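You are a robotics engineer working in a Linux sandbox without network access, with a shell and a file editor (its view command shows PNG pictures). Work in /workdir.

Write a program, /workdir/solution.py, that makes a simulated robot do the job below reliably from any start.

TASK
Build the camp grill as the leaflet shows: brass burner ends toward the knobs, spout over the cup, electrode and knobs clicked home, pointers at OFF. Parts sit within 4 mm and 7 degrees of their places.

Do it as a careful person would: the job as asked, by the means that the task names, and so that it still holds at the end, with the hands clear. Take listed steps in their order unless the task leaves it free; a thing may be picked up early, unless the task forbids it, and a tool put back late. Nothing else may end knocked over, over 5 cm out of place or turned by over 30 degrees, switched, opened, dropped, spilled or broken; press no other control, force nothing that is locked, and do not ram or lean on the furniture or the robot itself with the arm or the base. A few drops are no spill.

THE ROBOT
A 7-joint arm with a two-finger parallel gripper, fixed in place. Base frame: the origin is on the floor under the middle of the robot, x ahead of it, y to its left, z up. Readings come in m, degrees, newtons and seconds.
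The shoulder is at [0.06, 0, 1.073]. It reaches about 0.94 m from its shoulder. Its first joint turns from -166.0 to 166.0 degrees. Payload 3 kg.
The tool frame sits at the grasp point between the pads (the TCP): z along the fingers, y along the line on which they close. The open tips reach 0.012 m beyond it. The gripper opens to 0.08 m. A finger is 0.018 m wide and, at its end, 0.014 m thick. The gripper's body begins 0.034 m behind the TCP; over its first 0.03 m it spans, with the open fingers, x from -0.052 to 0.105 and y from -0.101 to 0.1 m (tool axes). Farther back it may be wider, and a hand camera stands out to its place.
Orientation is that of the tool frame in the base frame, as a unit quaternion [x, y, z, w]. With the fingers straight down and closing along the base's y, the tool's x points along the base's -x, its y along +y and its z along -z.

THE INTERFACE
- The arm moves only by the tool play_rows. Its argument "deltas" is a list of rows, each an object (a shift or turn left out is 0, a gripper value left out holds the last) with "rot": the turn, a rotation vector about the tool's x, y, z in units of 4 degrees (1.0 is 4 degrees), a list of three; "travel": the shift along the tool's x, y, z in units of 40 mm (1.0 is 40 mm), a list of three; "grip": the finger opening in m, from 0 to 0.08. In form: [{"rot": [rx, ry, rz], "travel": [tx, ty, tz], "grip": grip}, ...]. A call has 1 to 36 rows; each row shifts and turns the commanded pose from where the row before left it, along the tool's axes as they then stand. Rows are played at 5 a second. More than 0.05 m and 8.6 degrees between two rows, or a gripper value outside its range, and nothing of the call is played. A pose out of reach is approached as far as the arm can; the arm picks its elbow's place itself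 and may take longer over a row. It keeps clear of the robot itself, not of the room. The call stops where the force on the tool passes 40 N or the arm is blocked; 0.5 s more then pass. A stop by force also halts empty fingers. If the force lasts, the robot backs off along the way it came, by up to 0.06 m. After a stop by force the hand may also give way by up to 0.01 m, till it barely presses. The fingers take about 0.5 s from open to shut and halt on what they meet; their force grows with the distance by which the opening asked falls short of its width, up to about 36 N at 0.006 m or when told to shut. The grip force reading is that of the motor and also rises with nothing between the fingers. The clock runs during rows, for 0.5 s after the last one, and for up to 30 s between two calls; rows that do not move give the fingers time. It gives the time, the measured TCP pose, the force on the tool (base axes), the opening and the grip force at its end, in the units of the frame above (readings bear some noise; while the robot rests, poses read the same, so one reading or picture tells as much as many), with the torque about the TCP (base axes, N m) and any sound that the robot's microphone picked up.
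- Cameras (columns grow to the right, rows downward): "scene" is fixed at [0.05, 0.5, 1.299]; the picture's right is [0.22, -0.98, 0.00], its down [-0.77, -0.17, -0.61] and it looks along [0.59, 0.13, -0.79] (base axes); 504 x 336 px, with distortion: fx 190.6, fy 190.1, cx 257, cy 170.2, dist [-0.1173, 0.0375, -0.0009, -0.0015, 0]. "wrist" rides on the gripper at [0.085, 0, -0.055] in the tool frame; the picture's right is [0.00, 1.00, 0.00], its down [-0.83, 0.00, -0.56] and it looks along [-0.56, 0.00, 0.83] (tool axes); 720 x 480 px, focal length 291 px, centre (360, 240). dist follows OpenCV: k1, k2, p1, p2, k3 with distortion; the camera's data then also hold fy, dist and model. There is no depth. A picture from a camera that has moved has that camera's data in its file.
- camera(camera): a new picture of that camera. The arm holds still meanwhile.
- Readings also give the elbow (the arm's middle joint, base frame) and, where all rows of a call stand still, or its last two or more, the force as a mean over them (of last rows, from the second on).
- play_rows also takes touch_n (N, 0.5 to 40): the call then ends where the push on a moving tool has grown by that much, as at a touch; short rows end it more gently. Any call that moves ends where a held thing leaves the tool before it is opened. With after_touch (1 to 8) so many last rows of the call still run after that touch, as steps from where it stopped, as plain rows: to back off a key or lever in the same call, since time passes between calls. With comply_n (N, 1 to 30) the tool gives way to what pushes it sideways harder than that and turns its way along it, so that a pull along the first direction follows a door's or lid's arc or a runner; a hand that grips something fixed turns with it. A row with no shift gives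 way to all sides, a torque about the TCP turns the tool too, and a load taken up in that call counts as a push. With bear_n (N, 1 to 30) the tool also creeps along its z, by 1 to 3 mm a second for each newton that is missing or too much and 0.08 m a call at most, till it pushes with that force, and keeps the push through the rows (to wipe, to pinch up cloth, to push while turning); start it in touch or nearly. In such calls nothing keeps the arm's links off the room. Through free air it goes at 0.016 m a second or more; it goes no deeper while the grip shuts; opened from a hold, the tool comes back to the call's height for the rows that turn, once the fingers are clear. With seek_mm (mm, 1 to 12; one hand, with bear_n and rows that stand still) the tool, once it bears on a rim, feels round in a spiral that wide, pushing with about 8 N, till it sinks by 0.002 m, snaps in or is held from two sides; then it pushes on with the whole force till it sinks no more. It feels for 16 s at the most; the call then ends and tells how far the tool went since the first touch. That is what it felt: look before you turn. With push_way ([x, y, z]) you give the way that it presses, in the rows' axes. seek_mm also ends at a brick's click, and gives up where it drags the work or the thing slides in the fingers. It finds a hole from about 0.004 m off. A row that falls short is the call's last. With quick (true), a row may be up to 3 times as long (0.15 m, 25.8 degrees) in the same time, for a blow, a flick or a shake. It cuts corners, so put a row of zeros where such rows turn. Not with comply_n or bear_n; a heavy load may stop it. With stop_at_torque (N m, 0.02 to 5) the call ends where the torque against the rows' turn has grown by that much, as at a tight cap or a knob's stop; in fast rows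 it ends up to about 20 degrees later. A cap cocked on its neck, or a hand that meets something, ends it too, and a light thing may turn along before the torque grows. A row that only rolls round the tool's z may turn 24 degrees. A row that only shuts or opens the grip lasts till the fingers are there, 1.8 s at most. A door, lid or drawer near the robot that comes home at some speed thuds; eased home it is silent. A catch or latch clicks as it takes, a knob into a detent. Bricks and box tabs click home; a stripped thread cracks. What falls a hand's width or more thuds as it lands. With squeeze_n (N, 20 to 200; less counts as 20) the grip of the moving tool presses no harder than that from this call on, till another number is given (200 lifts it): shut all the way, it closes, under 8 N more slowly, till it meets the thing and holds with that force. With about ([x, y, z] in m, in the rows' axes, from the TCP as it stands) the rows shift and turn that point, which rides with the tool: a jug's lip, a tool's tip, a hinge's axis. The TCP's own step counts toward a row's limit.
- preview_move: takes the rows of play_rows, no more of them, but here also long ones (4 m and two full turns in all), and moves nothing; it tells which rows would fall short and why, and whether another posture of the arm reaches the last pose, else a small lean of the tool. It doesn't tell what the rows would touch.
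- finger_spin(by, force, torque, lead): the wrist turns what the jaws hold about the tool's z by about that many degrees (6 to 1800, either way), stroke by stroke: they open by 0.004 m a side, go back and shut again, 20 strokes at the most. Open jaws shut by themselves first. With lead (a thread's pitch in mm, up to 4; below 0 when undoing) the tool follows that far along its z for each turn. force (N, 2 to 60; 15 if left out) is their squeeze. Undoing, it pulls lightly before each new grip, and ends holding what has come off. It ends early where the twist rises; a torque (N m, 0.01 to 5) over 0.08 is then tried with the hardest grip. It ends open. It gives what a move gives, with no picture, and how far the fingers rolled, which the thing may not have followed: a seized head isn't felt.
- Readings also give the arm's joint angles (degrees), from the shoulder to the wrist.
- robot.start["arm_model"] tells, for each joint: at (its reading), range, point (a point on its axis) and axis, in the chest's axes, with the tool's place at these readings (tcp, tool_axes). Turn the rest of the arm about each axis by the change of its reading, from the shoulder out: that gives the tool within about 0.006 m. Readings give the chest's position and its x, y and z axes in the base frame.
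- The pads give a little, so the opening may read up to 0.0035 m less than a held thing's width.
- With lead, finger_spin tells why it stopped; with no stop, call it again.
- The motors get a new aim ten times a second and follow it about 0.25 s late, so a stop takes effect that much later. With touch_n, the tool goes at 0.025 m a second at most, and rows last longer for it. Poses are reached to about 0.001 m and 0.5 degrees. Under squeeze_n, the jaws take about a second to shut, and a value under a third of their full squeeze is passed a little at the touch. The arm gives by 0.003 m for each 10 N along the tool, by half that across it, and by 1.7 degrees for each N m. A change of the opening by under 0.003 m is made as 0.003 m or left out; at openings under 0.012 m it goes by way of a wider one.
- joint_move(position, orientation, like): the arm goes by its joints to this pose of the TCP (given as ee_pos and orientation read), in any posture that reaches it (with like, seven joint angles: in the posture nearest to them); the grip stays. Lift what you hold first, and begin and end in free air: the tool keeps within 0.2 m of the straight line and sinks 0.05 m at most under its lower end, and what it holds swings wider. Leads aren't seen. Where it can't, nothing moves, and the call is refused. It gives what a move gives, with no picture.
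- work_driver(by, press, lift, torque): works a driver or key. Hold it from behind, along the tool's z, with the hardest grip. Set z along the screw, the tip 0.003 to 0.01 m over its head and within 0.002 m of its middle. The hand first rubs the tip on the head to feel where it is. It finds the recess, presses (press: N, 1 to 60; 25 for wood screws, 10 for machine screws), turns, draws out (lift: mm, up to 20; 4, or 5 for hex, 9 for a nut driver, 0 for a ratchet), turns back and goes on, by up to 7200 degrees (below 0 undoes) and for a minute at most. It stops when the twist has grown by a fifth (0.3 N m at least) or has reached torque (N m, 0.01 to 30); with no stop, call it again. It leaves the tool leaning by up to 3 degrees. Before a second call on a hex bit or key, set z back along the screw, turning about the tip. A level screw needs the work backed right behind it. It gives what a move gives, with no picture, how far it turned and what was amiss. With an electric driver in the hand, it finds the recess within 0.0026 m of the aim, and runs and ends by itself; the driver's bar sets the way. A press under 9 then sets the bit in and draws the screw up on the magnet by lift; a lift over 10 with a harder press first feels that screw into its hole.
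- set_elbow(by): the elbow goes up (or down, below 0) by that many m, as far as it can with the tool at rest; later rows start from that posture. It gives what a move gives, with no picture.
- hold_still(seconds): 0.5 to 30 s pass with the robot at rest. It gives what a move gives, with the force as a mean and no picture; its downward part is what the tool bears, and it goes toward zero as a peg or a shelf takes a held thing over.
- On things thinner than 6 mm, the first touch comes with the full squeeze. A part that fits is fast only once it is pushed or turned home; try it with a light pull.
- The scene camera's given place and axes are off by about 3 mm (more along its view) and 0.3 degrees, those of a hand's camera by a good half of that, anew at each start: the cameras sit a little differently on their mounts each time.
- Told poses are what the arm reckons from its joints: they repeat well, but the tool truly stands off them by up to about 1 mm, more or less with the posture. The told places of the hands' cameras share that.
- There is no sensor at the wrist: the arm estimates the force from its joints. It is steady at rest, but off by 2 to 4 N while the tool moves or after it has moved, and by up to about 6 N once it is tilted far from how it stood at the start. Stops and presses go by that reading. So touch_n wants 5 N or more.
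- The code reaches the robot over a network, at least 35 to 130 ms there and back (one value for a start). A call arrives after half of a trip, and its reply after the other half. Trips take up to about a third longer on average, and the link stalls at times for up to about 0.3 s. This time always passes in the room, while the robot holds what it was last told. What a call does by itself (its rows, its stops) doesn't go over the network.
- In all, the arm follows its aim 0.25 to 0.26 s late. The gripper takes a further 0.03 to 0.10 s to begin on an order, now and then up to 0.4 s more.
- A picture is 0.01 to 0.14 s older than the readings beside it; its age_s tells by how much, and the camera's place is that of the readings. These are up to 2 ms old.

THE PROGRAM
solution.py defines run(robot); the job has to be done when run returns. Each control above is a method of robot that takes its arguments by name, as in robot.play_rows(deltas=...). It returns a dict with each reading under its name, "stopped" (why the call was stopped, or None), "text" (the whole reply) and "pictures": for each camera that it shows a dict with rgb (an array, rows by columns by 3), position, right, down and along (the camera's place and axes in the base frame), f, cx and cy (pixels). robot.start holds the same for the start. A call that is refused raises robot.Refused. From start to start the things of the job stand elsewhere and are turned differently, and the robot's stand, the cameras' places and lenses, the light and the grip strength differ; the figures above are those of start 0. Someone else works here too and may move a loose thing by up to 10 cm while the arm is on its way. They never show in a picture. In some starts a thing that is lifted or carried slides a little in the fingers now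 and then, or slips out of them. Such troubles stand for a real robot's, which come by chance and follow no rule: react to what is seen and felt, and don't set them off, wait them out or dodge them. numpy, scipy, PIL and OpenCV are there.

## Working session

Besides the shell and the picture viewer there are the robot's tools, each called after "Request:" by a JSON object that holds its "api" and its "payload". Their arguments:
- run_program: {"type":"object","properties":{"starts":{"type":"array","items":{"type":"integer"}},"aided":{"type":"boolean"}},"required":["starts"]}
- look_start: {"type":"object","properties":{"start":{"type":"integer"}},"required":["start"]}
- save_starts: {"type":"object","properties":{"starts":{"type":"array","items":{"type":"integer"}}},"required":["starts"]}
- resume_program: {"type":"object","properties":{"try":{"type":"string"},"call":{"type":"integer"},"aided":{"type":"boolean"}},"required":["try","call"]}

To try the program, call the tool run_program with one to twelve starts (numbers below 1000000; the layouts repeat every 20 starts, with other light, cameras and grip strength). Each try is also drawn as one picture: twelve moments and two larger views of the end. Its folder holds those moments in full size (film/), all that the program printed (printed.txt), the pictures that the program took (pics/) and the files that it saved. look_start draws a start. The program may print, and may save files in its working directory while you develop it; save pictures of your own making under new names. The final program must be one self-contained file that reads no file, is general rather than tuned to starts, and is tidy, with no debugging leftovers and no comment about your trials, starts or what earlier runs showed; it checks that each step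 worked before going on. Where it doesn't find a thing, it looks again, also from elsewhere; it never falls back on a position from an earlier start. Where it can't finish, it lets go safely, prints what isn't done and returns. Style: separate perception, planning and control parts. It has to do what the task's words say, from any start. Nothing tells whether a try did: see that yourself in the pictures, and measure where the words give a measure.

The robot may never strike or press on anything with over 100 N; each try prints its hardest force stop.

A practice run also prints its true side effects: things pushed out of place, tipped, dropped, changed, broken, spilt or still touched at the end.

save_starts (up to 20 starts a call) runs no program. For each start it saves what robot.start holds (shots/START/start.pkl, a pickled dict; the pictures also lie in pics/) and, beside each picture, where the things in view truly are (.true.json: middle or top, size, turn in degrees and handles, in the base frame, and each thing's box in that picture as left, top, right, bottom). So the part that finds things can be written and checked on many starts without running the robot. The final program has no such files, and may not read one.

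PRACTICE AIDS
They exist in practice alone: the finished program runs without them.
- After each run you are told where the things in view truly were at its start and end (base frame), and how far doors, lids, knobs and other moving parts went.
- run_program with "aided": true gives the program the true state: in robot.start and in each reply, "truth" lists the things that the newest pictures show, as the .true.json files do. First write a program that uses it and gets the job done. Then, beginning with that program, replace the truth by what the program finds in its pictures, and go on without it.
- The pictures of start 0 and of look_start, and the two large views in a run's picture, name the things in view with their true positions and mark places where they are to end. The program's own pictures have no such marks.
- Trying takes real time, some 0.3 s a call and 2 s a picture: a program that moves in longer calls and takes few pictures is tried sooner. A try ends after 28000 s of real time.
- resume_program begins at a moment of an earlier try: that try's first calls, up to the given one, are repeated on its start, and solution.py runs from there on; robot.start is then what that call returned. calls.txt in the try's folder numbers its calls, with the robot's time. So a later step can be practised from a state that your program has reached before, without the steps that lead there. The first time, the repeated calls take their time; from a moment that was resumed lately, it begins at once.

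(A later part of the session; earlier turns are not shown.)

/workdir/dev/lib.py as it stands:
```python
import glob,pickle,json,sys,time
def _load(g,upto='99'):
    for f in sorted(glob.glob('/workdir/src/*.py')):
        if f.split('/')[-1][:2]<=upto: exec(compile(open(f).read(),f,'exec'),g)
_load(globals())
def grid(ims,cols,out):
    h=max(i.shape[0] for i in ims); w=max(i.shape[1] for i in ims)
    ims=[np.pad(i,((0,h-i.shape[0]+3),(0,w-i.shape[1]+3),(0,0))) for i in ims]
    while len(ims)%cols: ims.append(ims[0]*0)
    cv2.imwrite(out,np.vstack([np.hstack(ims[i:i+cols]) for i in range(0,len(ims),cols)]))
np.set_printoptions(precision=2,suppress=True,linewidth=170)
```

```bash
cd /workdir; cat src/75_scout.py src/80_hands.py src/90_job.py; cat dev/trace.py dev/spy.py dev/mkstate.py
```

```text
# ----------------------------------------------------------------------------
# Control: travelling and looking
# ----------------------------------------------------------------------------

SHOULDER = np.array([60.0, 0.0, 0.0])
SURVEY_SPOTS = ((12, 400), (12, 570), (45, 570), (78, 570), (78, 400), (45, 400))    # bearing, range
SURVEY_HEIGHT = 1080.0


def camera_at(position, heading, pitch):
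    """The tool pose that has the camera at this position."""
    return shift(*position) @ tool_down(heading, pitch) @ shift(*-NOMINAL_MOUNT[:3, 3])


def bearing(angle):
    return turn(z=angle)[:3, 0]


class Gone(Trouble):
    """A thing is not where it was last seen."""

    def __init__(self, thing):
        super().__init__(f"the {thing.kind.name} is not where it was")
        self.thing = thing


class Scout:
    """Takes the tool and its load through free air, and keeps the world up to date."""

    def __init__(self, arm, world, planner):
        self.arm, self.world, self.planner = arm, world, planner
        self.load, self.hold = None, None       # the held thing and its pose in the tool frame
        self.grip, self.width = None, 0.0       # how it was taken, and the opening that goes with hold

    def body(self):
        return self.planner.body(self.arm.opening, self.load and (self.load.kind.shape, self.hold))

    def travel(self, goal):
        arm = self.arm
        if max(gap(arm.pose, goal)) < 4:
            return
        for route in self.planner.routes(arm.pose, arm.joints, goal, self.body(), self.planner.relief()):
            if arm.can_follow([*route, goal]):
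                if not arm.take_route(route, goal) or gap(arm.pose, goal)[0] > 10:
                    raise Trouble("the arm was stopped on its way")
                if abs(arm.joints[2]) > 20:
                    arm.raise_elbow()
                return
        raise Trouble("the arm found no way")

    def look(self):
        """A picture; with a load, it also tells how that now sits in the fingers."""
        view = self.arm.look()
        if self.load:
            pried = (view.opening - self.width) * bool(self.grip.tilt)
            self.load.support, hold = find_in_hand(view, self.load.kind.shape, self.hold, pried)
            if self.load.support > 0.25:
                self.hold, self.width = hold, max(self.width, view.opening)
            view.riders.append((self.load.kind.shape, self.hold))
        return view

    def survey(self):
        """Pictures of the whole table from above."""
        views = []
        for angle, distance in SURVEY_SPOTS:
            pose = camera_at(SHOULDER + distance * bearing(angle) + SURVEY_HEIGHT * UP, angle, -15)
            if self.world.all(FIREBOX):
                self.travel(pose)
            elif not self.arm.move(pose, 35):
                raise Trouble("the arm was stopped on its way")
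            views.append(self.look())
        return views

    def get_bearings(self):
        """Finds all things for the first time, and the camera's true place with the firebox's help."""
        arm, world = self.arm, self.world
        arm.set_fingers(80)
        arm.move(raised(arm.pose, max(0, 1050 - arm.pose[2, 3])))
        views = self.survey()
        table = [SHOULDER + distance * bearing(angle) + TABLE_TOP * UP
                 for angle, distance in grid_of(np.arange(5, 85, 1.5), np.arange(400, 750, 15))]
        arm.lens.white = table_white(views, np.array(table))
        world.find_furnishings(views)
        if not world.all(FIREBOX):
            raise Trouble("the firebox was not found")
        firebox = world.one(FIREBOX)
        close = []
        for heading in (215, 135, 45, -45):
            self.travel(camera_at(firebox.middle - 70 * bearing(heading) + 215 * UP, heading, -12))
            close.append(self.look())
        firebox.pose = calibrate([views[2], views[5], *close], FIREBOX.shape, firebox.pose)
        for thing in world.things:
            if thing is not firebox:
                thing.pose = fit_pose(views, thing.kind.shape, thing.pose, RESTING, others=world.others(thing))
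        world.find_parts(views)

    def look_round(self, point, distance, turns):
        """Pictures of a point from several sides."""
        views, heading = [], np.degrees(np.arctan2(point[1], point[0] - SHOULDER[0]))
        for angle in turns:
            pose = self.planner.viewpoint(point, distance, heading + angle, self.body())
            if pose is not None:
                self.travel(pose)
                views.append(self.look())
        return views

    def confirm(self, thing, views):
        if not self.world.refit(thing, views):
            raise Gone(thing)

    def follow_firebox(self):
        """Checks that the firebox is where it was, and looks for it if it is not; tells whether it was."""
        firebox, views = self.world.one(FIREBOX), [self.look()]
        if not self.world.in_view(firebox, views) or self.world.refit(firebox, views):
            return True
        self.arm.move(raised(self.arm.pose, 60))
        if not self.world.find_moved(firebox, [*views, self.look()]):
            raise Gone(firebox)
        return False

    def track_down(self, point):
        """Brings the world up to date round a point, and over the whole table if a part is still missing."""
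        world = self.world
        views = self.look_round(point, 220, (0, -75, 75))
        world.take_stock(views)
        for kind in world.missing():
            world.find_stray(kind, views, point, 230)
        if world.missing():
            views = self.survey()
            world.take_stock(views)
            world.find_furnishings(views)
            world.find_parts(views)
            for kind in world.missing():
                world.find_stray(kind, views, np.array([*WORK_AREA[0], 0]), 500)
# ----------------------------------------------------------------------------
# Control: taking, sliding and putting
# ----------------------------------------------------------------------------

class Handler:
    """Takes parts and puts them into the firebox."""

    def __init__(self, scout):
        self.scout = scout
        self.arm, self.world, self.planner = scout.arm, scout.world, scout.planner

    def sink(self, goal, heights, touch=7):
        """Goes down in stages, each of which takes out the error left; stops at a touch."""
        for height in heights:
            way = self.arm.pose[2, 3] - goal[2, 3] - height
            if way > -2 and not self.arm.move(raised(goal, height), np.clip(way / 6, 1.2, 5), touch_n=touch):
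                break
        return self.arm.pose[2, 3] - goal[2, 3]

    def rise(self, height):
        self.arm.play(self.arm.rows([raised(self.arm.pose, min(height, 15))], 4)
                      + self.arm.rows([raised(self.arm.pose, height)], 12, raised(self.arm.pose, min(height, 15))))

    def guide(self, poses, step, touch):
        """Takes the held part through the poses."""
        self.arm.play(self.arm.rows([pose @ inverse(self.scout.hold) for pose in poses], step), touch_n=touch)

    def swing(self, pose, opening):
        """Tips the held plate up from its pose, or down to it; other parts stay as they are."""
        tilt = self.scout.grip.tilt
        if tilt:
            shares = np.linspace(0, 1, 9)[1:] if opening else np.linspace(1, 0, 9)
            self.guide([raised(pose @ tipped(share * tilt), 1.5 + 2 * share) for share in shares], 15, 14)

    def aim_at(self, thing, places, steepest):
        """Looks at the thing from ever closer; ends above it, with the plan for it."""
        views = []
        for height, aside in ((100, thing.kind.aside), (35, 0)):
            targets = [self.world.one(FIREBOX).pose @ place for place in places]
            plan = self.planner.best_plan(thing, targets, steepest)
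            if plan is None:
                raise Trouble(f"the {thing.kind.name} can't be gripped where it lies")
            above = raised(thing.pose @ plan.grip.tool, height)
            self.scout.travel(above @ shift(y=-np.copysign(aside, above[:2, 1] @ above[:2, 3])))
            views.append(self.scout.look())
            self.scout.confirm(thing, views)
        if np.any(np.greater(gap(self.arm.pose, raised(thing.pose @ plan.grip.tool, 35)), 8)):
            raise Trouble(f"the {thing.kind.name} lies otherwise than it seemed")
        return plan

    def slide(self, thing, plan):
        """Draws the thing along the plan's way with the fingertips resting on it."""
        arm, press = self.arm, thing.pose @ plan.grip.tool
        arm.set_fingers(plan.opening)
        if abs(self.sink(press, (12, 4, -5), 5)) < 3.5:
            offset = arm.pose[2, 3] - press[2, 3]
            way = [raised(thing.pose @ step @ plan.grip.tool, offset) for step in plan.way[1:]]
            arm.play(arm.rows(way, 6), bear_n=6)
            thing.pose = raised(arm.pose, -offset) @ inverse(plan.grip.tool)
        self.rise(40)
        arm.set_fingers(80)

    def take(self, thing, places, steepest=50):
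        """Picks the thing up so that it can go to one of the places; tells to which."""
        arm, scout = self.arm, self.scout
        arm.set_fingers(80)
        for _ in range(3):
            plan = self.aim_at(thing, places, steepest)
            if plan.way is None:
                break
            self.slide(thing, plan)
        else:
            raise Trouble(f"the {thing.kind.name} did not slide free")
        arm.set_fingers(plan.opening)
        self.sink(thing.pose @ plan.grip.tool, (14, 6))
        unloaded = arm.force[2]
        if self.sink(thing.pose @ plan.grip.tool, (-4 if plan.grip.tilt else 0,), 6) > 2:
            raise Trouble(f"the fingers met something beside the {thing.kind.name}")
        if arm.stopped or arm.force[2] - unloaded > 2:
            arm.move(raised(arm.pose, 0.8 if arm.stopped else 1.5))
        arm.set_fingers(0, squeeze_n=thing.kind.squeeze)
        arm.rest()
        if not -4 < arm.opening - plan.grip.width < 2.5:
            raise Trouble(f"the fingers missed the {thing.kind.name}")
        hold = inverse(arm.pose) @ thing.pose
        centred = inverse(plan.grip.tool)
        scout.load, scout.hold = thing, shift(*(hold - centred)[:3, 3] * (1, 0, 1)) @ centred
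        self.world.things.remove(thing)
        scout.grip, scout.width = plan.grip, arm.opening
        self.swing(thing.pose, True)
        self.rise(30)
        scout.look()
        return plan.target

    def tool_for(self, place):
        return self.world.one(FIREBOX).pose @ place @ inverse(self.scout.hold)

    def put(self, place, entry, push=0):
        """Brings the held part to a place in the firebox and lets go of it there."""
        scout, firebox, tilt = self.scout, self.world.one(FIREBOX), self.scout.grip.tilt
        top = max(apply(thing.pose, thing.kind.shape.hull)[:, 2].max() for thing in self.world.things
                  if thing is firebox or thing.seat is not None)
        hover, carried = max(entry + 30, top + 15 - TABLE_TOP - place[2, 3]), place @ tipped(tilt)
        for _ in range(4):
            above = raised(self.tool_for(carried), hover)
            scout.travel(self.planner.lookout(above, np.sign(tilt) * firebox.pose[:3, 1], scout.body()) if tilt else above)
            if not scout.follow_firebox():
                continue
            scout.travel(raised(self.tool_for(carried), hover))
            self.sink(self.tool_for(carried), (entry + 18, entry + 10))
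            self.world.refit(firebox, [scout.look()], 4)
            self.swing(firebox.pose @ place, False)
            self.guide([firebox.pose @ place @ pose for pose in scout.load.kind.way_in], 1.5, 12)
            if self.insert(self.tool_for(place), entry, push):
                return self.release()
            self.swing(firebox.pose @ place, True)
            self.rise(entry + 10)
        raise Trouble(f"the {scout.load.kind.name} did not go in")

    def insert(self, goal, entry, push):
        """Lowers the part into its seat, feeling round if it meets a rim; tells whether it is home."""
        arm, clicks = self.arm, self.arm.clicks
        if self.sink(goal, (entry + 5, entry + 1, 3, -5)) > max(entry - 3, 3.5):
            arm.play([{}] * 8, bear_n=push or 8, seek_mm=3)
        if push and arm.clicks == clicks:
            arm.play([{}] * 8, bear_n=push)
        self.short = arm.pose[2, 3] - goal[2, 3]
        return -4 < self.short < max(3, entry / 3) and (not push or arm.clicks > clicks)

    def put_back(self):
        """Sets the held part down where it came from."""
        scout, pose = self.scout, self.scout.load.pose
        scout.travel(raised(pose @ tipped(scout.grip.tilt) @ inverse(scout.hold), 35))
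        self.swing(pose, False)
        self.sink(pose @ inverse(scout.hold), (12, 4, -8))
        self.release()

    def release(self):
        arm, scout = self.arm, self.scout
        thing, scout.load = scout.load, None
        thing.pose = arm.pose @ scout.hold
        self.world.things.append(thing)
        arm.set_fingers(max(scout.grip.width, arm.opening) + RELEASE_GAP + 1.5)
        self.rise(60)
        arm.set_fingers(80)
# ----------------------------------------------------------------------------
# The job
# ----------------------------------------------------------------------------

MOST_TROUBLES = 12


class Job:
    def __init__(self, robot):
        self.arm, self.world = Arm(robot), World()
        self.planner = Planner(self.arm.kinematics, self.world)
        self.scout = Scout(self.arm, self.world, self.planner)
        self.handler = Handler(self.scout)

    def stand_up(self, electrode):
        """Stands the lying electrode in a post, where it can be gripped from above."""
        places = [pose for x, y in POSTS for pose in turned_alike(ELECTRODE, shift(x, y, POST_TOP - 9.5))]
        self.handler.put(places[self.handler.take(electrode, places, 95)], 9)

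    def install(self, kind):
        world = self.world
        if not world.loose(kind):
            raise Trouble(f"no {kind.name} was found")
        if kind is ELECTRODE and tilt_of(world.one(kind).pose) > 45:
            self.stand_up(world.one(kind))
        seats, places = zip(*[(seat, pose) for seat in world.free_seats(kind)
                              for pose in turned_alike(kind, kind.seats[seat])])
        targets = [world.one(FIREBOX).pose @ place for place in places]
        thing = min(world.loose(kind), key=lambda thing: min(
            (plan.cost for plan in self.planner.plans(thing, targets)), default=np.inf))
        choice = self.handler.take(thing, places)
        self.handler.put(places[choice], kind.entry, kind.push)
        view = self.scout.look()
        world.refit(world.one(FIREBOX), [view], 4)
        self.scout.confirm(thing, [view])
        thing.seat = seats[choice]
        if not world.sits_well(thing):
            raise Trouble(f"the {kind.name} may not sit right")
        print(f"{kind.name} in place")

    def recover(self, trouble):
        """Empties the hand, gets clear and finds out anew how things stand."""
        arm, scout = self.arm, self.scout
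        point = trouble.thing.middle if isinstance(trouble, Gone) else np.array([*arm.pose[:2, 3], TABLE_TOP + 20])
        if isinstance(trouble, Dropped):
            scout.load = None
        if scout.load:
            self.handler.put_back()
        else:
            arm.set_fingers(arm.opening + 4)
            self.handler.rise(40)
            arm.set_fingers(80)
        scout.track_down(point)

    def undone(self):
        return [kind for kind in ORDER if self.world.free_seats(kind)]

    def inspect(self):
        """Looks the grill over from three sides; parts that don't sit right are loose again."""
        self.world.take_stock(self.scout.look_round(self.world.one(FIREBOX).middle, 230, (-70, 70, 0)))
        if self.undone():
            raise Trouble(f"the {self.undone()[0].name} is out of place")

    def build(self):
        trouble = None
        for _ in range(MOST_TROUBLES):
            try:
                if not self.world.all(FIREBOX):
                    self.scout.get_bearings()
                elif trouble:
                    self.recover(trouble)
                while self.undone():
                    self.install(self.undone()[0])
                return self.inspect()
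            except (Trouble, self.arm.robot.Refused) as error:
                print(error)
                trouble = error


def run(robot):
    Job(robot).build()
import traceback
_LOG=[]
def _say(*a):
    _LOG.append(f'[{len(_S.calls)}|v{len(_S.views)-1}] '+' '.join(str(x) for x in a))
np.set_printoptions(precision=1,suppress=True,linewidth=200)
def _wrap(cls,name,after=None,before=None):
    f=getattr(cls,name)
    def g(self,*a,**k):
        b=before(self,*a,**k) if before else None
        r=f(self,*a,**k)
        if after: after(self,r,b,*a,**k)
        return r
    setattr(cls,name,g)
_wrap(World,'refit',before=lambda s,t,*a,**k:t.pose.copy(),after=lambda s,r,b,t,*a,**k:_say('refit',t.kind.name,'%.2f'%t.support,to_twist(inverse(b)@t.pose),'z%.1f'%t.pose[2,3]))
def _look_after(s,r,b):
    _S.views[-1]['world']=[(t.kind.name,t.pose.copy(),t.seat) for t in s.world.things]
    if s.load:
        _S.views[-1]['load']=(s.load.kind.name,s.hold.copy(),b)
        _say('hold','%.2f'%s.load.support,to_twist(s.hold@inverse(b)),'o%.1f'%s.arm.opening,'F',s.arm.force)
_wrap(Scout,'look',before=lambda s:None if s.hold is None else s.hold.copy(),after=_look_after)
_wrap(Handler,'sink',after=lambda s,r,b,goal,h,*a,**k:_say('sink',h[-1],'err',(s.arm.pose-goal)[:3,3],rotation_vector(inverse(goal)@s.arm.pose),'F',s.arm.force,str(s.arm.stopped)[:30]))
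_wrap(Handler,'swing',after=lambda s,r,b,p,o:s.scout.grip.tilt and _say('swing',o,s.scout.grip.tilt,to_twist(inverse(p)@s.arm.pose@s.scout.hold),'o%.1f'%s.arm.opening,'F',s.arm.force,str(s.arm.stopped)[:30]))
_wrap(Handler,'guide',after=lambda s,r,b,p,*a:len(p)==5 and _say('guide',to_twist(inverse(p[-1])@s.arm.pose@s.scout.hold),'F',s.arm.force,str(s.arm.stopped)[:30]))
_wrap(Planner,'best_plan',after=lambda s,r,b,t,*a:_say('plan',t.kind.name,r and ('%.1f'%r.cost,r.opening,r.grip.tool[:3,3],'h%.0f'%heading_of(t.pose@r.grip.tool),'p%.0f'%(180-tilt_of(t.pose@r.grip.tool)),r.way and len(r.way))))
_wrap(Handler,'put',after=lambda s,r,b,*a:_say('put short %.1f'%s.short,'clicks',s.arm.clicks))
_wrap(Scout,'travel',after=lambda s,r,b,*a:_say('q',s.arm.joints.round().astype(int)))
def _truth(kind=None): return [(t['name'][-10:],t['centre'],t['yaw'],t['tilt']) for t in _S.truth or [] if t['name'].split()[-1] in kind.name+' tube'*(kind is BURNER)]
_wrap(World,'find_stray',after=lambda s,r,b,k,*a:_say('stray',k.name,[(t.middle,'%.0f %.0f'%(yaw_of(t.pose),tilt_of(t.pose))) for t in s.loose(k)],'TRUE',_truth(k)))
_wrap(World,'find_moved',after=lambda s,r,b,t,*a:_say('moved',t.kind.name,r,t.pose[:3,3]))
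_wrap(Job,'recover',before=lambda s,t:_say('RECOVER',t,s.scout.load and s.scout.load.kind.name,s.arm.pose[:3,3],s.arm.stopped))
def _inst(s,r,b,k):
    t=max(s.world.all(k),key=lambda t:s.world.things.index(t)); _say('seat',k.name,apply(inverse(s.world.seat_pose(k,t.seat)),t.middle)-k.shape.middle)
_wrap(Job,'install',after=_inst)
MOST_TROUBLES=5
_print=print
def print(*a):
    _say('>>',*a)
_run=run
def run(robot):
    global _S
    _S=Spy(robot); t0=time.process_time()
    try: _run(_S)
    except Exception: _say(traceback.format_exc()); _print(traceback.format_exc()[-300:])
    finally:
        _print([l.split('>> ')[1][4:] for l in _LOG if '>> ' in l and 'in place' not in l][:5])
        _say('cpu %.0f'%(time.process_time()-t0)); open('trace.txt','w').write('\n'.join(_LOG)+'\n'); _S.save()
import pickle, time
class Spy:
    """development only: logs calls, pictures and truth"""
    def __init__(s,robot):
        s.r=robot; s.start=robot.start; s.Refused=robot.Refused; s.calls=[]; s.truth=robot.start.get('truth'); s.views=[]; s.notes=[]
    def __getattr__(s,name):
        f=getattr(s.r,name)
        def call(**kw):
            rep=f(**kw)
            if rep.get('truth'): s.truth=rep['truth']
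            s.calls.append((name,kw,{k:v for k,v in rep.items() if k!='pictures'}))
            return rep
        return call
    def save(s):
        pickle.dump(dict(views=s.views,calls=s.calls,notes=s.notes,start={k:v for k,v in s.start.items() if k!='pictures'}),open('log.pkl','wb'))
_look=Arm.look
def _spy_look(self):
    v=_look(self); s=self.robot
    v.index=len(s.views)
    s.views.append(dict(jpg=cv2.imencode('.png',v.rgb)[1],f=v.focal,cx=v.centre[0]+.5,cy=v.centre[1]+.5,tool=v.tool.copy(),opening=v.opening,mount=v.lens.mount.copy(),white=v.lens.white.copy(),truth=s.truth,joints=self.joints,call=len(s.calls)))
    return v
Arm.look=_spy_look
# mkstate.py RUN VIEW -> dev/state.py (restores the world as it was after that view; resume at the printed call)
import pickle,sys,glob,base64
L=pickle.load(open(glob.glob(f'/workdir/runs/{sys.argv[1]}*/log.pkl')[0],'rb')); i=int(sys.argv[2])
d=L['views'][i]; w=L['views'][min(i+1,len(L['views'])-1)]
S=dict(world=w['world'],mount=w['mount'],white=w['white'],start={k:L['start'][k] for k in('arm_model','chest position')})
open('/workdir/dev/state.py','w').write(f'''import base64
_ST=pickle.loads(base64.b64decode({base64.b64encode(pickle.dumps(S))!r}))
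def _restore(self):
    KN={{k.name:k for k in (FIREBOX,LEAFLET,PLATE_TRAY,BURNER_TRAY,*ORDER)}}
    self.arm.lens.mount,self.arm.lens.white=_ST['mount'],_ST['white']
    self.world.things=[Thing(KN[n],p,s) for n,p,s in _ST['world']]
    self.look()
Scout.get_bearings=_restore
_ai=Arm.__init__
def _arm_init(self,robot):
    robot.start=dict(robot.start,**_ST['start']); _ai(self,robot)
Arm.__init__=_arm_init
''')
print('resume at call',d['call']-1,[(n[:9],s) for n,p,s in w['world']])
```

```bash
cd /workdir; ls runs | tail -12; cat runs/020_start0/trace.txt | cut -c1-220; cat dev/calls.py dev/ov.py dev/logs.py; ls runs/020_start0
```

```text
013_start12
014_start17
014_start6
015_start6
016_start6
017_start6
018_start6
019_start6
020_start0
020_start1
020_start12
020_start4
[22|v5] q [  30   13   15  128  -11   27 -162]
[26|v6] q [ 45  17   3 118 -18  47 -75]
[30|v7] q [ 50  22  -6 108   2  62  -2]
[34|v8] q [ 56  18 -15 118  22  48  72]
[37|v9] plan electrode ('36.0', 4.5, array([ 0. , 18.2, 22. ]), 'h-69', 'p0', 17)
[41|v9] q [  60   19   19  128  -11   34 -204]
[43|v10] refit electrode 0.80 [-1.5 -0.  -0.5 -0.   1.9  0. ] z748.2
[43|v10] plan electrode ('36.7', 4.5, array([ 0. , 18.2, 22. ]), 'h-67', 'p0', 17)
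[45|v10] q [  59   29   18  126  -20   28 -200]
[47|v11] refit electrode 0.74 [ 0.4 -0.   0.1 -0.  -0.6 -0. ] z748.2
[51|v11] sink -5 err [0.1 0.5 2.2] [ 0.3  0.2 -0.1] F [-0.7 -0.2  0.4] stopped in row 4: the force on
[54|v11] plan electrode ('1.3', np.int64(27), array([ 0. ,  7.5, 28. ]), 'h-148', 'p0', None)
[56|v11] q [  67   24   10  121   -8   36 -129]
[58|v12] refit electrode 0.16 [0. 0. 0. 0. 0. 0.] z747.2
[58|v12] >> the electrode is not where it was
[58|v12] RECOVER the electrode is not where it was None [185.8 565.5 854.3] None
[63|v12] q [ 86  28  -9 106   5  59  -4]
[67|v13] q [ 90  23 -17 116  24  48  54]
[72|v14] q [ 86  22  -4 117 -14  46 -60]
[74|v15] refit plate tray 0.83 [ 0.3  3.9 -0.   0.  -0.   0.3] z737.1
[74|v15] refit cooking plate 0.47 [-1.9  2.2 -1.6  0.1  0.   0.1] z744.0
[74|v15] refit grease cup 0.47 [-1.7  2.  -0.8  0.  -0.   0.3] z741.2
[74|v15] refit knob 0.73 [ 1.1  3.4 -0.1 -0.  -0.   3. ] z741.2
[74|v15] refit knob 0.11 [0. 0. 0. 0. 0. 0.] z740.9
[74|v15] refit electrode 0.15 [0. 0. 0. 0. 0. 0.] z747.2
[74|v15] stray electrode [(array([165.1, 544.5, 747.6]), '172 90')] TRUE [(' electrode', [0.165, 0.545, 0.75], -8.0, 90)]
[74|v15] stray knob [(array([ 94.7, 623. , 755.3]), '-44 0'), (array([149.3, 606.4, 755.8]), '-42 0')] TRUE [('grill knob', [0.095, 0.624, 0.758], -45.0, 0), ('grill knob', [0.149, 0.607, 0.758], -42.0, 0)]
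[75|v15] plan electrode ('12.4', 4.5, array([ 0. , 18.2, 22. ]), 'h-98', 'p0', 11)
[77|v15] q [  59   20   20  126  -12   35 -174]
[79|v16] refit electrode 0.74 [-0.3 -0.  -0.2 -0.   0.6  0. ] z747.6
[79|v16] plan electrode ('12.6', 4.5, array([ 0. , 18.2, 22. ]), 'h-98', 'p0', 11)
[81|v16] q [  62   29   16  125  -16   28 -172]
[83|v17] refit electrode 0.71 [ 0.1  0.2 -0.2 -0.  -0.1 -0. ] z747.8
[87|v17] sink -5 err [-0.4 -0.   2.6] [-0.2 -0.   0.1] F [ 0.5 -0.5 -0.1] stopped in row 3: the force on
[90|v17] plan electrode ('1.5', np.int64(27), array([ 0. ,  7.5, 24. ]), 'h-78', 'p0', None)
[93|v17] q [  76   23    4  122   -2   34 -200]
[95|v18] refit electrode 0.26 [0. 0. 0. 0. 0. 0.] z747.6
[95|v18] >> the electrode is not where it was
[95|v18] RECOVER the electrode is not where it was None [163.2 565.9 855.1] None
[101|v18] q [ 94  28 -15 107   8  58  -6]
[106|v19] q [ 97  23 -23 117  27  49  52]
[111|v20] q [ 92  22  -8 118 -11  45 -63]
[113|v21] refit plate tray 0.83 [-0.2  0.3  0.   0.  -0.  -0. ] z737.1
[113|v21] refit long wind guard 0.74 [-0.1  5.3  0.3 -0.   0.   0.3] z740.2
[113|v21] refit cooking plate 0.82 [-1.8  5.  -3.4  0.  -0.   0.1] z740.6
[113|v21] refit grease cup 0.42 [ 0.1  1.8 -0.6  0.  -0.   0. ] z740.6
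[113|v21] refit knob 0.76 [-0.4  0.4 -0.1 -0.   0.  -0.4] z741.1
[113|v21] refit electrode 0.20 [0. 0. 0. 0. 0. 0.] z747.6
[113|v21] refit knob 0.76 [-0.3  0.4 -0.4  0.   0.   0.1] z741.4
[113|v21] stray electrode [(array([164.3, 547.3, 747.5]), '177 90')] TRUE [(' electrode', [0.164, 0.548, 0.751], -3.0, 90)]
[114|v21] plan electrode ('9.6', 4.5, array([ 0. , 18.2, 22. ]), 'h-93', 'p0', 10)
[116|v21] q [  62   20   16  126  -10   35 -181]
[118|v22] refit electrode 0.77 [ 0.2 -0.  -0.8 -0.  -0.  -0. ] z747.5
[118|v22] plan electrode ('10.0', 4.5, array([ 0. , 18.2, 22. ]), 'h-93', 'p0', 10)
[120|v22] q [  66   29   12  125  -13   28 -179]
[122|v23] refit electrode 0.77 [ 0.3  0.1 -0.1 -0.  -0.6 -0. ] z747.5
[126|v23] sink -5 err [0.  0.1 2.4] [-0. -0.  0.] F [0.2 1.2 0.8] stopped in row 4: the force on
[129|v23] plan electrode ('1.2', np.int64(27), array([ 0. ,  7.5, 24. ]), 'h-84', 'p0', None)
[131|v23] q [  60   25   20  122  -14   35 -187]
[133|v24] refit electrode 0.35 [ -0.5   0.1  40.1  -1.  177.5  -0.6] z747.6
[133|v24] plan electrode ('1.0', np.int64(22), array([ 0. ,  7.5, 24. ]), 'h94', 'p0', None)
[136|v24] q [ 96  32 -15 122  17  28 -26]
[138|v25] refit electrode 0.37 [ 1.   0.   0.1  0.  -1.5  0. ] z747.7
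[141|v25] sink 6 err [-0.7 -0.   5.1] [-0.2 -0.2 -0.1] F [ 1.  -0.6  0.5] None
[142|v25] sink 0 err [0.6 0.4 1. ] [-0.1 -0.1  0.4] F [ 1.6 -0.6  1.2] None
[147|v26] hold 0.36 [ 0.2  0.3  9.2 -0.4  0.2 -0. ] o11.5 F [-0.1 -0.4 -0.6]
[150|v26] q [ 81  48  -7  98 -57 105 -30]
[152|v27] hold 0.35 [ 0.1 -0.1  0.2  0.   0.  -0. ] o11.5 F [ 0.2 -0.1 -1. ]
[152|v27] refit firebox 0.72 [0.  2.8 2.  0.  0.  0. ] z738.6
[152|v27] q [ 81  48  -7  98 -57 105 -30]
[154|v27] sink 19 err [-0.4 -0.2 18.6] [ 0.3 -0.  -0. ] F [-2.1  0.1 -1.4] None
[156|v28] hold 0.30 [-0.  -0.  -0.1  0.   0.  -0. ] o11.5 F [-2.1  0.2 -1.5]
[156|v28] refit firebox 0.74 [-0.1  0.3  0.1  0.1 -0.   0.1] z738.7
[160|v28] sink -5 err [ 0.4  0.3 -3.7] [ 0.1  0.2 -0.1] F [-1.9  0.8  0.6] stopped in row 7: the force on
[163|v28] put short -3.7 clicks 0
[164|v28] plan electrode ('0.0', np.int64(27), array([ 0.,  0., 29.]), 'h41', 'p0', None)
[166|v28] q [ 57   7  -5 132   1  42  10]
[168|v29] refit electrode 0.35 [0. 0. 0. 0. 0. 0.] z807.3
[168|v29] >> the electrode is not where it was
[168|v29] RECOVER the electrode is not where it was None [386.4 409.7 936.7] None
[173|v29] q [ 56  12  -4 116   1  64   0]
[177|v30] q [ 54   7  -8 125  15  54  61]
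[182|v31] q [ 55   6   1 126 -14  53 -61]
[184|v32] refit firebox 0.78 [ 0.1 -2.8 -2.2  0.1 -0.1 -0.1] z736.4
[184|v32] refit leaflet 0.70 [ 0.8  0.   0.3 -0.  -0.   0.4] z739.2
[184|v32] refit plate tray 0.81 [-0.6 -1.3 -0.  -0.  -0.  -0.2] z737.1
[184|v32] refit burner tray 0.75 [ 0.2  0.2  0.1  0.  -0.   0.1] z737.0
[184|v32] refit long wind guard 0.69 [-0.6 -2.5  0.1  0.   0.   0. ] z740.3
[184|v32] refit short wind guard 0.68 [0.2 0.4 0.  0.  0.  0.2] z740.3
[184|v32] refit cooking plate 0.77 [-0.3 -1.1  0.1  0.   0.1 -0. ] z740.7
[184|v32] refit grease cup 0.66 [ 0.2 -6.4 -0.1  0.   0.  -0.4] z740.5
[184|v32] refit knob 0.81 [-0.7 -1.1 -0.   0.  -0.  -2.9] z741.1
[184|v32] refit flame shield 0.84 [-0.3  0.3  0.1  0.  -0.  -0.2] z740.1
[184|v32] refit flame shield 0.72 [-0.  -0.  -0.   0.   0.  -0.1] z740.8
[184|v32] refit knob 0.77 [-0.7 -0.9 -0.2  0.  -0.  -1.5] z741.2
[184|v32] refit electrode 0.43 [-1.8  1.  -0.   0.   0.  -0. ] z807.3
[185|v32] plan electrode ('0.0', np.int64(27), array([ 0.,  0., 29.]), 'h41', 'p0', None)
[187|v32] q [ 54   7  -2 132   0  41  11]
[189|v33] refit electrode 0.37 [-2.   0.9 -0.  -0.  -0.   0. ] z807.3
[189|v33] plan electrode ('0.0', np.int64(27), array([ 0.,  0., 29.]), 'h41', 'p0', None)
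[191|v33] q [ 59  14  -8 134   3  32   8]
[193|v34] refit electrode 0.25 [0. 0. 0. 0. 0. 0.] z807.3
[193|v34] >> the electrode is not where it was
[193|v34] RECOVER the electrode is not where it was None [382.9 407.9 871.3] None
[198|v34] q [ 58  12  -6 116   1  64  -1]
[202|v35] q [ 56   6 -10 126  15  54  60]
[207|v36] q [ 53   6   3 127 -15  53 -60]
[209|v37] refit firebox 0.78 [-0.1 -0.1 -0.1 -0.   0.  -0. ] z736.3
[209|v37] refit leaflet 0.74 [-0.1 -0.6  0.2 -0.  -0.  -0.2] z739.4
[209|v37] refit plate tray 0.80 [ 0.1  0.1  0.1 -0.  -0.   0. ] z737.2
[209|v37] refit burner tray 0.73 [-0.5 -0.1  0.1 -0.  -0.  -0. ] z737.2
[209|v37] refit long wind guard 0.69 [ 0.5 -0.3  0.4  0.   0.   0. ] z740.7
[209|v37] refit short wind guard 0.61 [-0.6 -0.5  0.   0.   0.  -0.1] z740.3
[209|v37] refit cooking plate 0.77 [ 0.1  0.1  0.1 -0.   0.1 -0. ] z740.7
[209|v37] refit grease cup 0.75 [ 0.2 -1.7 -0.1  0.   0.   0.7] z740.4
[209|v37] refit knob 0.80 [-0.3  0.3 -0.1  0.  -0.   1.2] z741.0
[209|v37] refit flame shield 0.83 [ 0.2 -0.1  0.1  0.  -0.   0.1] z740.2
[209|v37] refit flame shield 0.71 [ 0.2 -0.1  0.   0.  -0.   0.1] z740.8
[209|v37] refit knob 0.78 [-0.4  0.1 -0.2  0.  -0.  -0.2] z741.0
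[209|v37] refit electrode 0.38 [ 1.  -0.8 -0.   0.  -0.   0. ] z807.3
[210|v37] plan electrode ('0.0', np.int64(27), array([ 0.,  0., 29.]), 'h41', 'p0', None)
[212|v37] q [ 58   7  -6 132   1  41  10]
[214|v38] refit electrode 0.37 [-0.8  1.   0.  -0.   0.  -0. ] z807.3
[214|v38] plan electrode ('0.0', np.int64(27), array([ 0.,  0., 29.]), 'h41', 'p0', None)
[216|v38] q [ 57  14  -5 134   2  32  10]
[218|v39] refit electrode 0.23 [0. 0. 0. 0. 0. 0.] z807.3
[218|v39] >> the electrode is not where it was
[218|v39] cpu 62
import pickle,sys,glob,numpy as np
np.set_printoptions(precision=1,suppress=True,linewidth=200)
L=pickle.load(open(glob.glob(f'/workdir/runs/{sys.argv[1]}*/log.pkl')[0],'rb'))
skip={'stopped','text','time','ee_pos','orientation','contact_force','ft_torque','gripper_width','grip_force','joint angles','elbow',"joints allow a turn about the tool's z of",'chest position','chest axes','truth','mean force'}
for a in sys.argv[2:]:
    lo,hi=map(int,a.split(':'))
    for i in range(lo,min(hi,len(L['calls']))):
        n,kw,r=L['calls'][i]
        if 'ee_pos' not in r: continue
        print(i+1,n[:4],len(kw.get('deltas',[])),{k:v for k,v in kw.items() if k!='deltas'},'t%.1f'%r['time'],np.array(r['ee_pos'])*1e3,'F',np.array(r['contact_force']),'T',r['ft_torque'],'o%.1f'%(r['gripper_width']*1e3),'g',r['grip_force'],(r['stopped'] or '')[:110],{k:v for k,v in r.items() if k not in skip} or '')
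from data import *
# ov.py run cols scale crop idx... : overlay of world model
V,L=load(sys.argv[1]); KN={k.name:k for k in KD.values()}; ims=[]
sc=float(sys.argv[3]); crop=None if sys.argv[4]=='-' else list(map(int,sys.argv[4].split(',')))
for i in map(int,sys.argv[5:]):
    v=V[i]; d=L['views'][i]; W=[(KN[n].shape,p) for n,p,_ in L['views'][min(i+0,len(V)-1)].get('world',[])]
    im=np.clip(v.rgb*v.gain,0,255)[...,::-1]
    im=cv2.resize((255*(im/255.)**.75).astype(np.uint8),None,fx=sc,fy=sc,interpolation=cv2.INTER_CUBIC)
    items=list(W)
    if 'load' in d: items.append((KN[d['load'][0]].shape,v.tool@d['load'][1]))
    for k,(shape,pose) in enumerate(items):
        pts,pix,n,_=visible_edges(v,shape,pose,items[:k]+items[k+1:])
        if not len(pts): continue
        off,st=nearest_edges(v,pix,n,2.5)
        for p,o,s in zip(pix,off,st): cv2.circle(im,tuple(np.round(((p+.5)*sc-.5)*16).astype(int)),14,(0,255,0) if abs(o)<1 and s>3 else (0,0,255),-1,cv2.LINE_AA,4)
    im=im[::-1,::-1]
    if crop: im=im[int(crop[1]*sc):int(crop[3]*sc),int(crop[0]*sc):int(crop[2]*sc)]
    im=im.copy(); cv2.putText(im,str(i),(5,20),0,.6,(0,255,255),2); ims.append(im)
grid(ims,int(sys.argv[2]),'/workdir/tmp/a.png')
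from lib import *
def load(path):
    if not path.endswith('.pkl'): path=glob.glob(f'/workdir/runs/{path}*/log.pkl')[0]
    L=pickle.load(open(path,'rb')); V=[]; lens=Lens(); lens.mount=L['views'][-1]['mount']; lens.white=L['views'][-1].get('white',lens.white)
    for i,d in enumerate(L['views']):
        d['rgb']=cv2.imdecode(d['jpg'],1)
        v=View(d,d['tool'],d['opening'],lens); v.truth=d['truth']; v.index=i; v.joints=d['joints']; v.call=d['call']; V.append(v)
    return V,L
def show(V,cols=3,sc=.9,out='/workdir/tmp/a.png',crop=None):
    ims=[]
    for v in V:
        im=np.clip(v.rgb*v.gain,0,255)[...,::-1]
        im=(255*(im/255.)**.8).astype(np.uint8)[::-1,::-1]
        if crop: im=im[crop[1]:crop[3],crop[0]:crop[2]]
        im=cv2.resize(im,None,fx=sc,fy=sc,interpolation=cv2.INTER_CUBIC if sc>1 else cv2.INTER_AREA).copy()
        cv2.putText(im,str(v.index),(5,20),0,.6,(0,255,255),2); ims.append(im)
    grid(ims,cols,out)
if __name__=='__main__':
    V,L=load(sys.argv[1]); idx=[]
    for a in sys.argv[5:]: idx+= list(range(int(a.split(':')[0]),int(a.split(':')[1]))) if ':' in a else [int(a)]
    show([V[i] for i in idx if i<len(V)],int(sys.argv[2]),float(sys.argv[3]),crop=None if sys.argv[4]=='-' else list(map(int,sys.argv[4].split(','))))
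calls.txt
film
film.png
log.pkl
pics
printed.txt
solution.py
trace.txt
```

```bash
cd /workdir/dev; python3 calls.py 020_start0 47:55 84:91 123:130; python3 calls.py 020_start4 47:56; python3 ov.py 020_start0 3 1.6 200,80,520,360 11 12 17 18 23 24
```

```text
48 play 1 {} t83.5 [160.7 537.4 801.2] F [-0.5  1.1 -0.3] T [-0.1, -0.01, 0.13] o4.3 g 0.1  
49 play 7 {'touch_n': 5} t85.4 [160.  538.4 778.2] F [-0.5 -0.2  1.3] T [-0.12, -0.1, 0.19] o4.3 g 0.1  
50 play 7 {'touch_n': 5} t87.3 [160.7 537.3 770.4] F [-1.   0.8  0.4] T [-0.16, -0.16, 0.19] o4.3 g 0.2  
51 play 7 {'touch_n': 5} t88.8 [160.4 538.3 768.6] F [-0.7 -0.2  0.4] T [-0.01, -0.13, 0.21] o4.3 g 0.5 stopped in row 4: the force on the tool changed by as much as was asked; the commanded pose now lies on the ro {'stopped in row 4': "the force on the tool changed by as much as was asked; the commanded pose now lies on the row's line, as far along as the tool got"}
52 play 26 {'bear_n': 6} t94.5 [181.1 562.6 767.6] F [-5.8 -4.5  6.7] T [-0.12, -0.11, 0.06] o4.3 g 0.2  
53 play 7 {} t96.5 [182.4 562.8 805. ] F [-1.2 -1.3 -1. ] T [0.05, -0.22, 0.06] o4.3 g 0.2  
54 play 1 {} t97.6 [182.4 562.9 805. ] F [-1.2 -1.3 -1. ] T [0.05, -0.22, 0.07] o79.7 g 0.0  
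85 play 7 {'touch_n': 5} t156.6 [164.4 544.  777.4] F [ 1.  -0.1 -0.8] T [-0.07, -0.05, 0.22] o3.6 g 0.1  
86 play 7 {'touch_n': 5} t158.5 [165.7 544.2 770.3] F [-0.4 -0.4  0.4] T [-0.05, -0.05, 0.2] o3.6 g 0.1  
87 play 7 {'touch_n': 5} t159.7 [164.7 544.1 768.6] F [ 0.5 -0.5 -0.1] T [-0.08, 0.04, 0.19] o3.6 g 0.0 stopped in row 3: the force on the tool changed by as much as was asked; the commanded pose now lies on the ro {'stopped in row 3': "the force on the tool changed by as much as was asked; the commanded pose now lies on the row's line, as far along as the tool got"}
88 play 12 {'bear_n': 6} t162.7 [163.3 564.1 768.4] F [-0.6 -3.2  4.8] T [-0.03, -0.16, 0.15] o3.8 g 0.6  
89 play 7 {} t164.6 [163.3 563.8 806.1] F [ 0.9 -0.8 -0.9] T [0.01, 0.03, -0.06] o3.6 g 0.0  
90 play 1 {} t165.8 [163.5 564.2 806.1] F [ 2.  -0.6 -0.2] T [0.07, 0.09, 0.1] o79.9 g 0.1  
124 play 7 {'touch_n': 5} t219.5 [164.1 546.4 777.5] F [1.5 2.4 1.4] T [-0.27, 0.16, 0.25] o4.8 g 0.1  
125 play 7 {'touch_n': 5} t221.5 [164.3 546.6 770.4] F [0.7 1.4 0.8] T [-0.16, -0.09, 0.16] o4.8 g 0.1  
126 play 7 {'touch_n': 5} t222.8 [164.1 546.6 768.2] F [0.2 1.2 0.8] T [-0.19, -0.04, 0.25] o4.8 g 0.1 stopped in row 4: the force on the tool changed by as much as was asked; the commanded pose now lies on the ro {'stopped in row 4': "the force on the tool changed by as much as was asked; the commanded pose now lies on the row's line, as far along as the tool got"}
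127 play 10 {'bear_n': 6} t225.4 [161.6 564.6 768.2] F [-0.3 -1.8  3.8] T [-0.03, -0.2, 0.03] o4.8 g 0.7  
128 play 7 {} t227.3 [161.9 563.7 805.8] F [ 0.9  0.1 -0.9] T [-0.07, 0.06, -0.02] o4.8 g 0.1  
129 play 1 {} t228.5 [161.9 563.8 805.8] F [ 1.   0.1 -0.8] T [-0.08, 0.06, -0.05] o79.9 g 0.1  
48 play 1 {} t74.2 [ 96.6 480.9 804.5] F [ 1.2 -1.3  0.5] T [0.04, 0.01, -0.02] o5.5 g 0.1  
49 play 7 {'touch_n': 5} t76.2 [ 96.9 481.2 781.7] F [1.3 0.8 0.8] T [-0.28, 0.32, 0.09] o5.5 g 0.0  
50 play 7 {'touch_n': 5} t78.1 [ 96.8 480.7 773. ] F [1.7 0.8 1.5] T [-0.33, 0.41, 0.0] o5.5 g 0.0  
51 play 7 {'touch_n': 5} t79.8 [ 96.6 481.  768.6] F [ 0.8 -0.6  2.7] T [-0.3, 0.23, -0.12] o5.5 g 0.0 stopped in row 6: the force on the tool changed by as much as was asked; the commanded pose now lies on the ro {'stopped in row 6': "the force on the tool changed by as much as was asked; the commanded pose now lies on the row's line, as far along as the tool got"}
52 play 13 {'bear_n': 6} t83.0 [117.9 503.2 767.3] F [-1.   0.   1.4] T [-0.27, -0.13, 0.0] o5.5 g 0.0  
53 play 7 {} t84.9 [117.  503.1 806.8] F [2.  0.1 0.1] T [-0.1, 0.17, -0.26] o5.5 g 0.0  
54 play 1 {} t86.0 [116.9 503.  806.5] F [ 2.  -0.3 -0.1] T [-0.05, 0.18, -0.25] o79.9 g 0.1  
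56 play 6 {} t88.0 [116.8 502.4 861.6] F [ 0.6 -0.1  1.2] T [0.03, 0.17, -0.34] o79.9 g 0.1  
```

View /workdir/tmp/a.png

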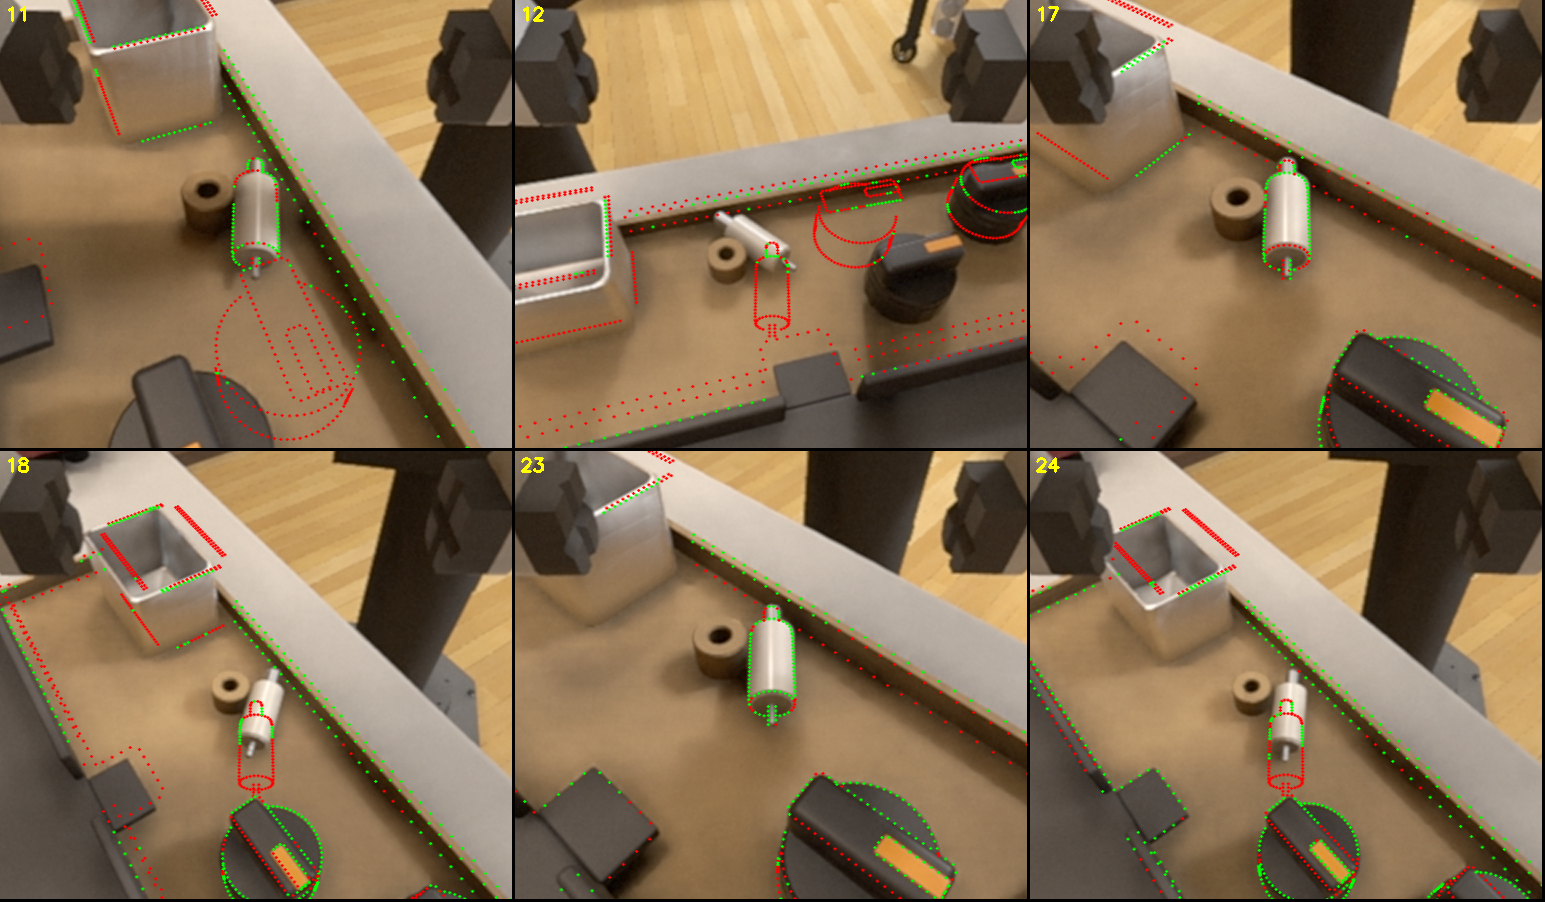

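```bash
cd /workdir; cat dev/data.py dev/lib.py | head -120; cat tmp/t9.py
```

```text
from logs import *; import tools
KD={'camp grill firebox':FIREBOX,'burner tube':BURNER,'flame shield':SHIELD,'long wind guard':LONG_GUARD,'short wind guard':SHORT_GUARD,'small grease cup':CUP,'small cooking plate':PLATE,'camp grill knob':KNOB,'white spark electrode':ELECTRODE,'camp grill leaflet':LEAFLET,'burner tray':BURNER_TRAY,'camp grill plate tray':PLATE_TRAY}
SH={n:k.shape for n,k in KD.items()}
def tpose(t):
    n=t['name']; c=np.array(t['centre'])*1e3; z=t['foot_top_z'][0]*1e3
    p=planar(c[0],c[1],z,t['yaw'])
    if 'firebox' in n: return p@shift(-27,17.7,0)
    if 'cooking' in n: return p@shift(0,8,0)
    if 'electrode' in n and t['tilt']>45: return planar(c[0],c[1],z+6.5,t['yaw'])@turn(x=90)@shift(z=-22)
    return p
def truth_of(V):
    T={}
    for v in V:
        for t in v.truth: T[(t['name'],tuple(np.round(t['centre'],2)))]=t
    return [(t['name'],tpose(t)) for t in T.values()]
def surveys(cal=True):
    C=pickle.load(open('/workdir/tmp/cal.pkl','rb'))
    for d,(m,p) in C.items():
        V,L=load('/workdir/'+d+'/log.pkl')
        g=grid_of(np.arange(-200,950,15),np.arange(-200,950,15),[740]); r=np.hypot(g[:,0]-60,g[:,1]); az=np.degrees(np.arctan2(g[:,1],g[:,0]-60))
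        V[0].lens.white=table_white(V[:6],g[(r>400)&(r<750)&(az>5)&(az<85)])
        if cal: V[0].lens.mount=m
        yield d[5:],V,truth_of(V)
def layout(s):
    T={}
    for k in (s,s+20,s+40):
        for f in glob.glob(f'/workdir/shots/{k}/pics/*.true.json'):
            J=json.load(open(f)); J=J if isinstance(J,list) else J.get('things',J)
            for t in J: T[(t['name'],tuple(np.round(t['centre'],2)))]=t
    W=World(); W.things=[Thing(KD[t['name']],tpose(t)) for t in T.values() if t['name'] in KD]
    for k in (PLATE_TRAY,BURNER_TRAY):
        if W.one(k) and W.one(k).pose[:2,1]@W.one(k).pose[:2,3]<0: W.one(k).pose=W.one(k).pose@turn(z=180)
    return W
def layout_full(s):
    W=layout(s)
    def away(p): return p if p[:2,1]@p[:2,3]>0 else p@turn(z=180)
    if not W.one(PLATE_TRAY): W.things.append(Thing(PLATE_TRAY,away(W.one(LONG_GUARD).pose)@shift(0,-142,-4)))
    if not W.one(BURNER_TRAY):
        g=max((away(g.pose) for g in W.all(SHORT_GUARD)),key=lambda p:p[:2,1]@p[:2,3]); W.things.append(Thing(BURNER_TRAY,g@shift(20,-142,-4)))
    return W
import glob,pickle,json,sys,time
def _load(g,upto='99'):
    for f in sorted(glob.glob('/workdir/src/*.py')):
        if f.split('/')[-1][:2]<=upto: exec(compile(open(f).read(),f,'exec'),g)
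_load(globals())
def grid(ims,cols,out):
    h=max(i.shape[0] for i in ims); w=max(i.shape[1] for i in ims)
    ims=[np.pad(i,((0,h-i.shape[0]+3),(0,w-i.shape[1]+3),(0,0))) for i in ims]
    while len(ims)%cols: ims.append(ims[0]*0)
    cv2.imwrite(out,np.vstack([np.hstack(ims[i:i+cols]) for i in range(0,len(ims),cols)]))
np.set_printoptions(precision=2,suppress=True,linewidth=170)
import sys; sys.path.insert(0,'dev')
from data import *
cv2.setNumThreads(1)
st=pickle.load(open('shots/0/start.pkl','rb')); K=Kinematics(st['arm_model'],st['chest position'])
def targets(kind,pose): return [pose@turn(z=a) for a in (range(0,360,30) if kind is ELECTRODE else range(0,360,int(kind.span)))]
for s in range(int(sys.argv[1]),20,2):
    W=layout_full(s); P=Planner(K,W); t=W.one(ELECTRODE); tr=inverse(W.one(PLATE_TRAY).pose)
    if not t or tilt_of(t.pose)<45: continue
    for flip in (0,1):
        t0=time.time()
        if flip: t.pose=half_turned(t.kind.shape,t.pose)
        tg=[p for x,y in POSTS for p in targets(ELECTRODE,W.one(FIREBOX).pose@shift(x,y,73))]
        pl=P.plans(t,tg,95); o=f'{s} {flip} {apply(tr,t.middle)[:2]} {(tr@t.pose)[:2,2]} '
        if pl: o+='plan %.1f o%.0f'%(pl[0].cost,pl[0].opening)
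        else:
            r=P.slide(t,tg,95)
            if r is None: o+='NONE'
            else:
                e=Thing(ELECTRODE,r[1][-1]); pl=P.plans(e,tg,95,P.relief(t))
                o+=f'slide {len(r[1])} -> {apply(tr,e.middle)[:2]} {(tr@e.pose)[:2,2]} %.1f o%.0f'%(pl[0].cost,pl[0].opening)
        print(o,'%.0fs'%(time.time()-t0),flush=True)
```

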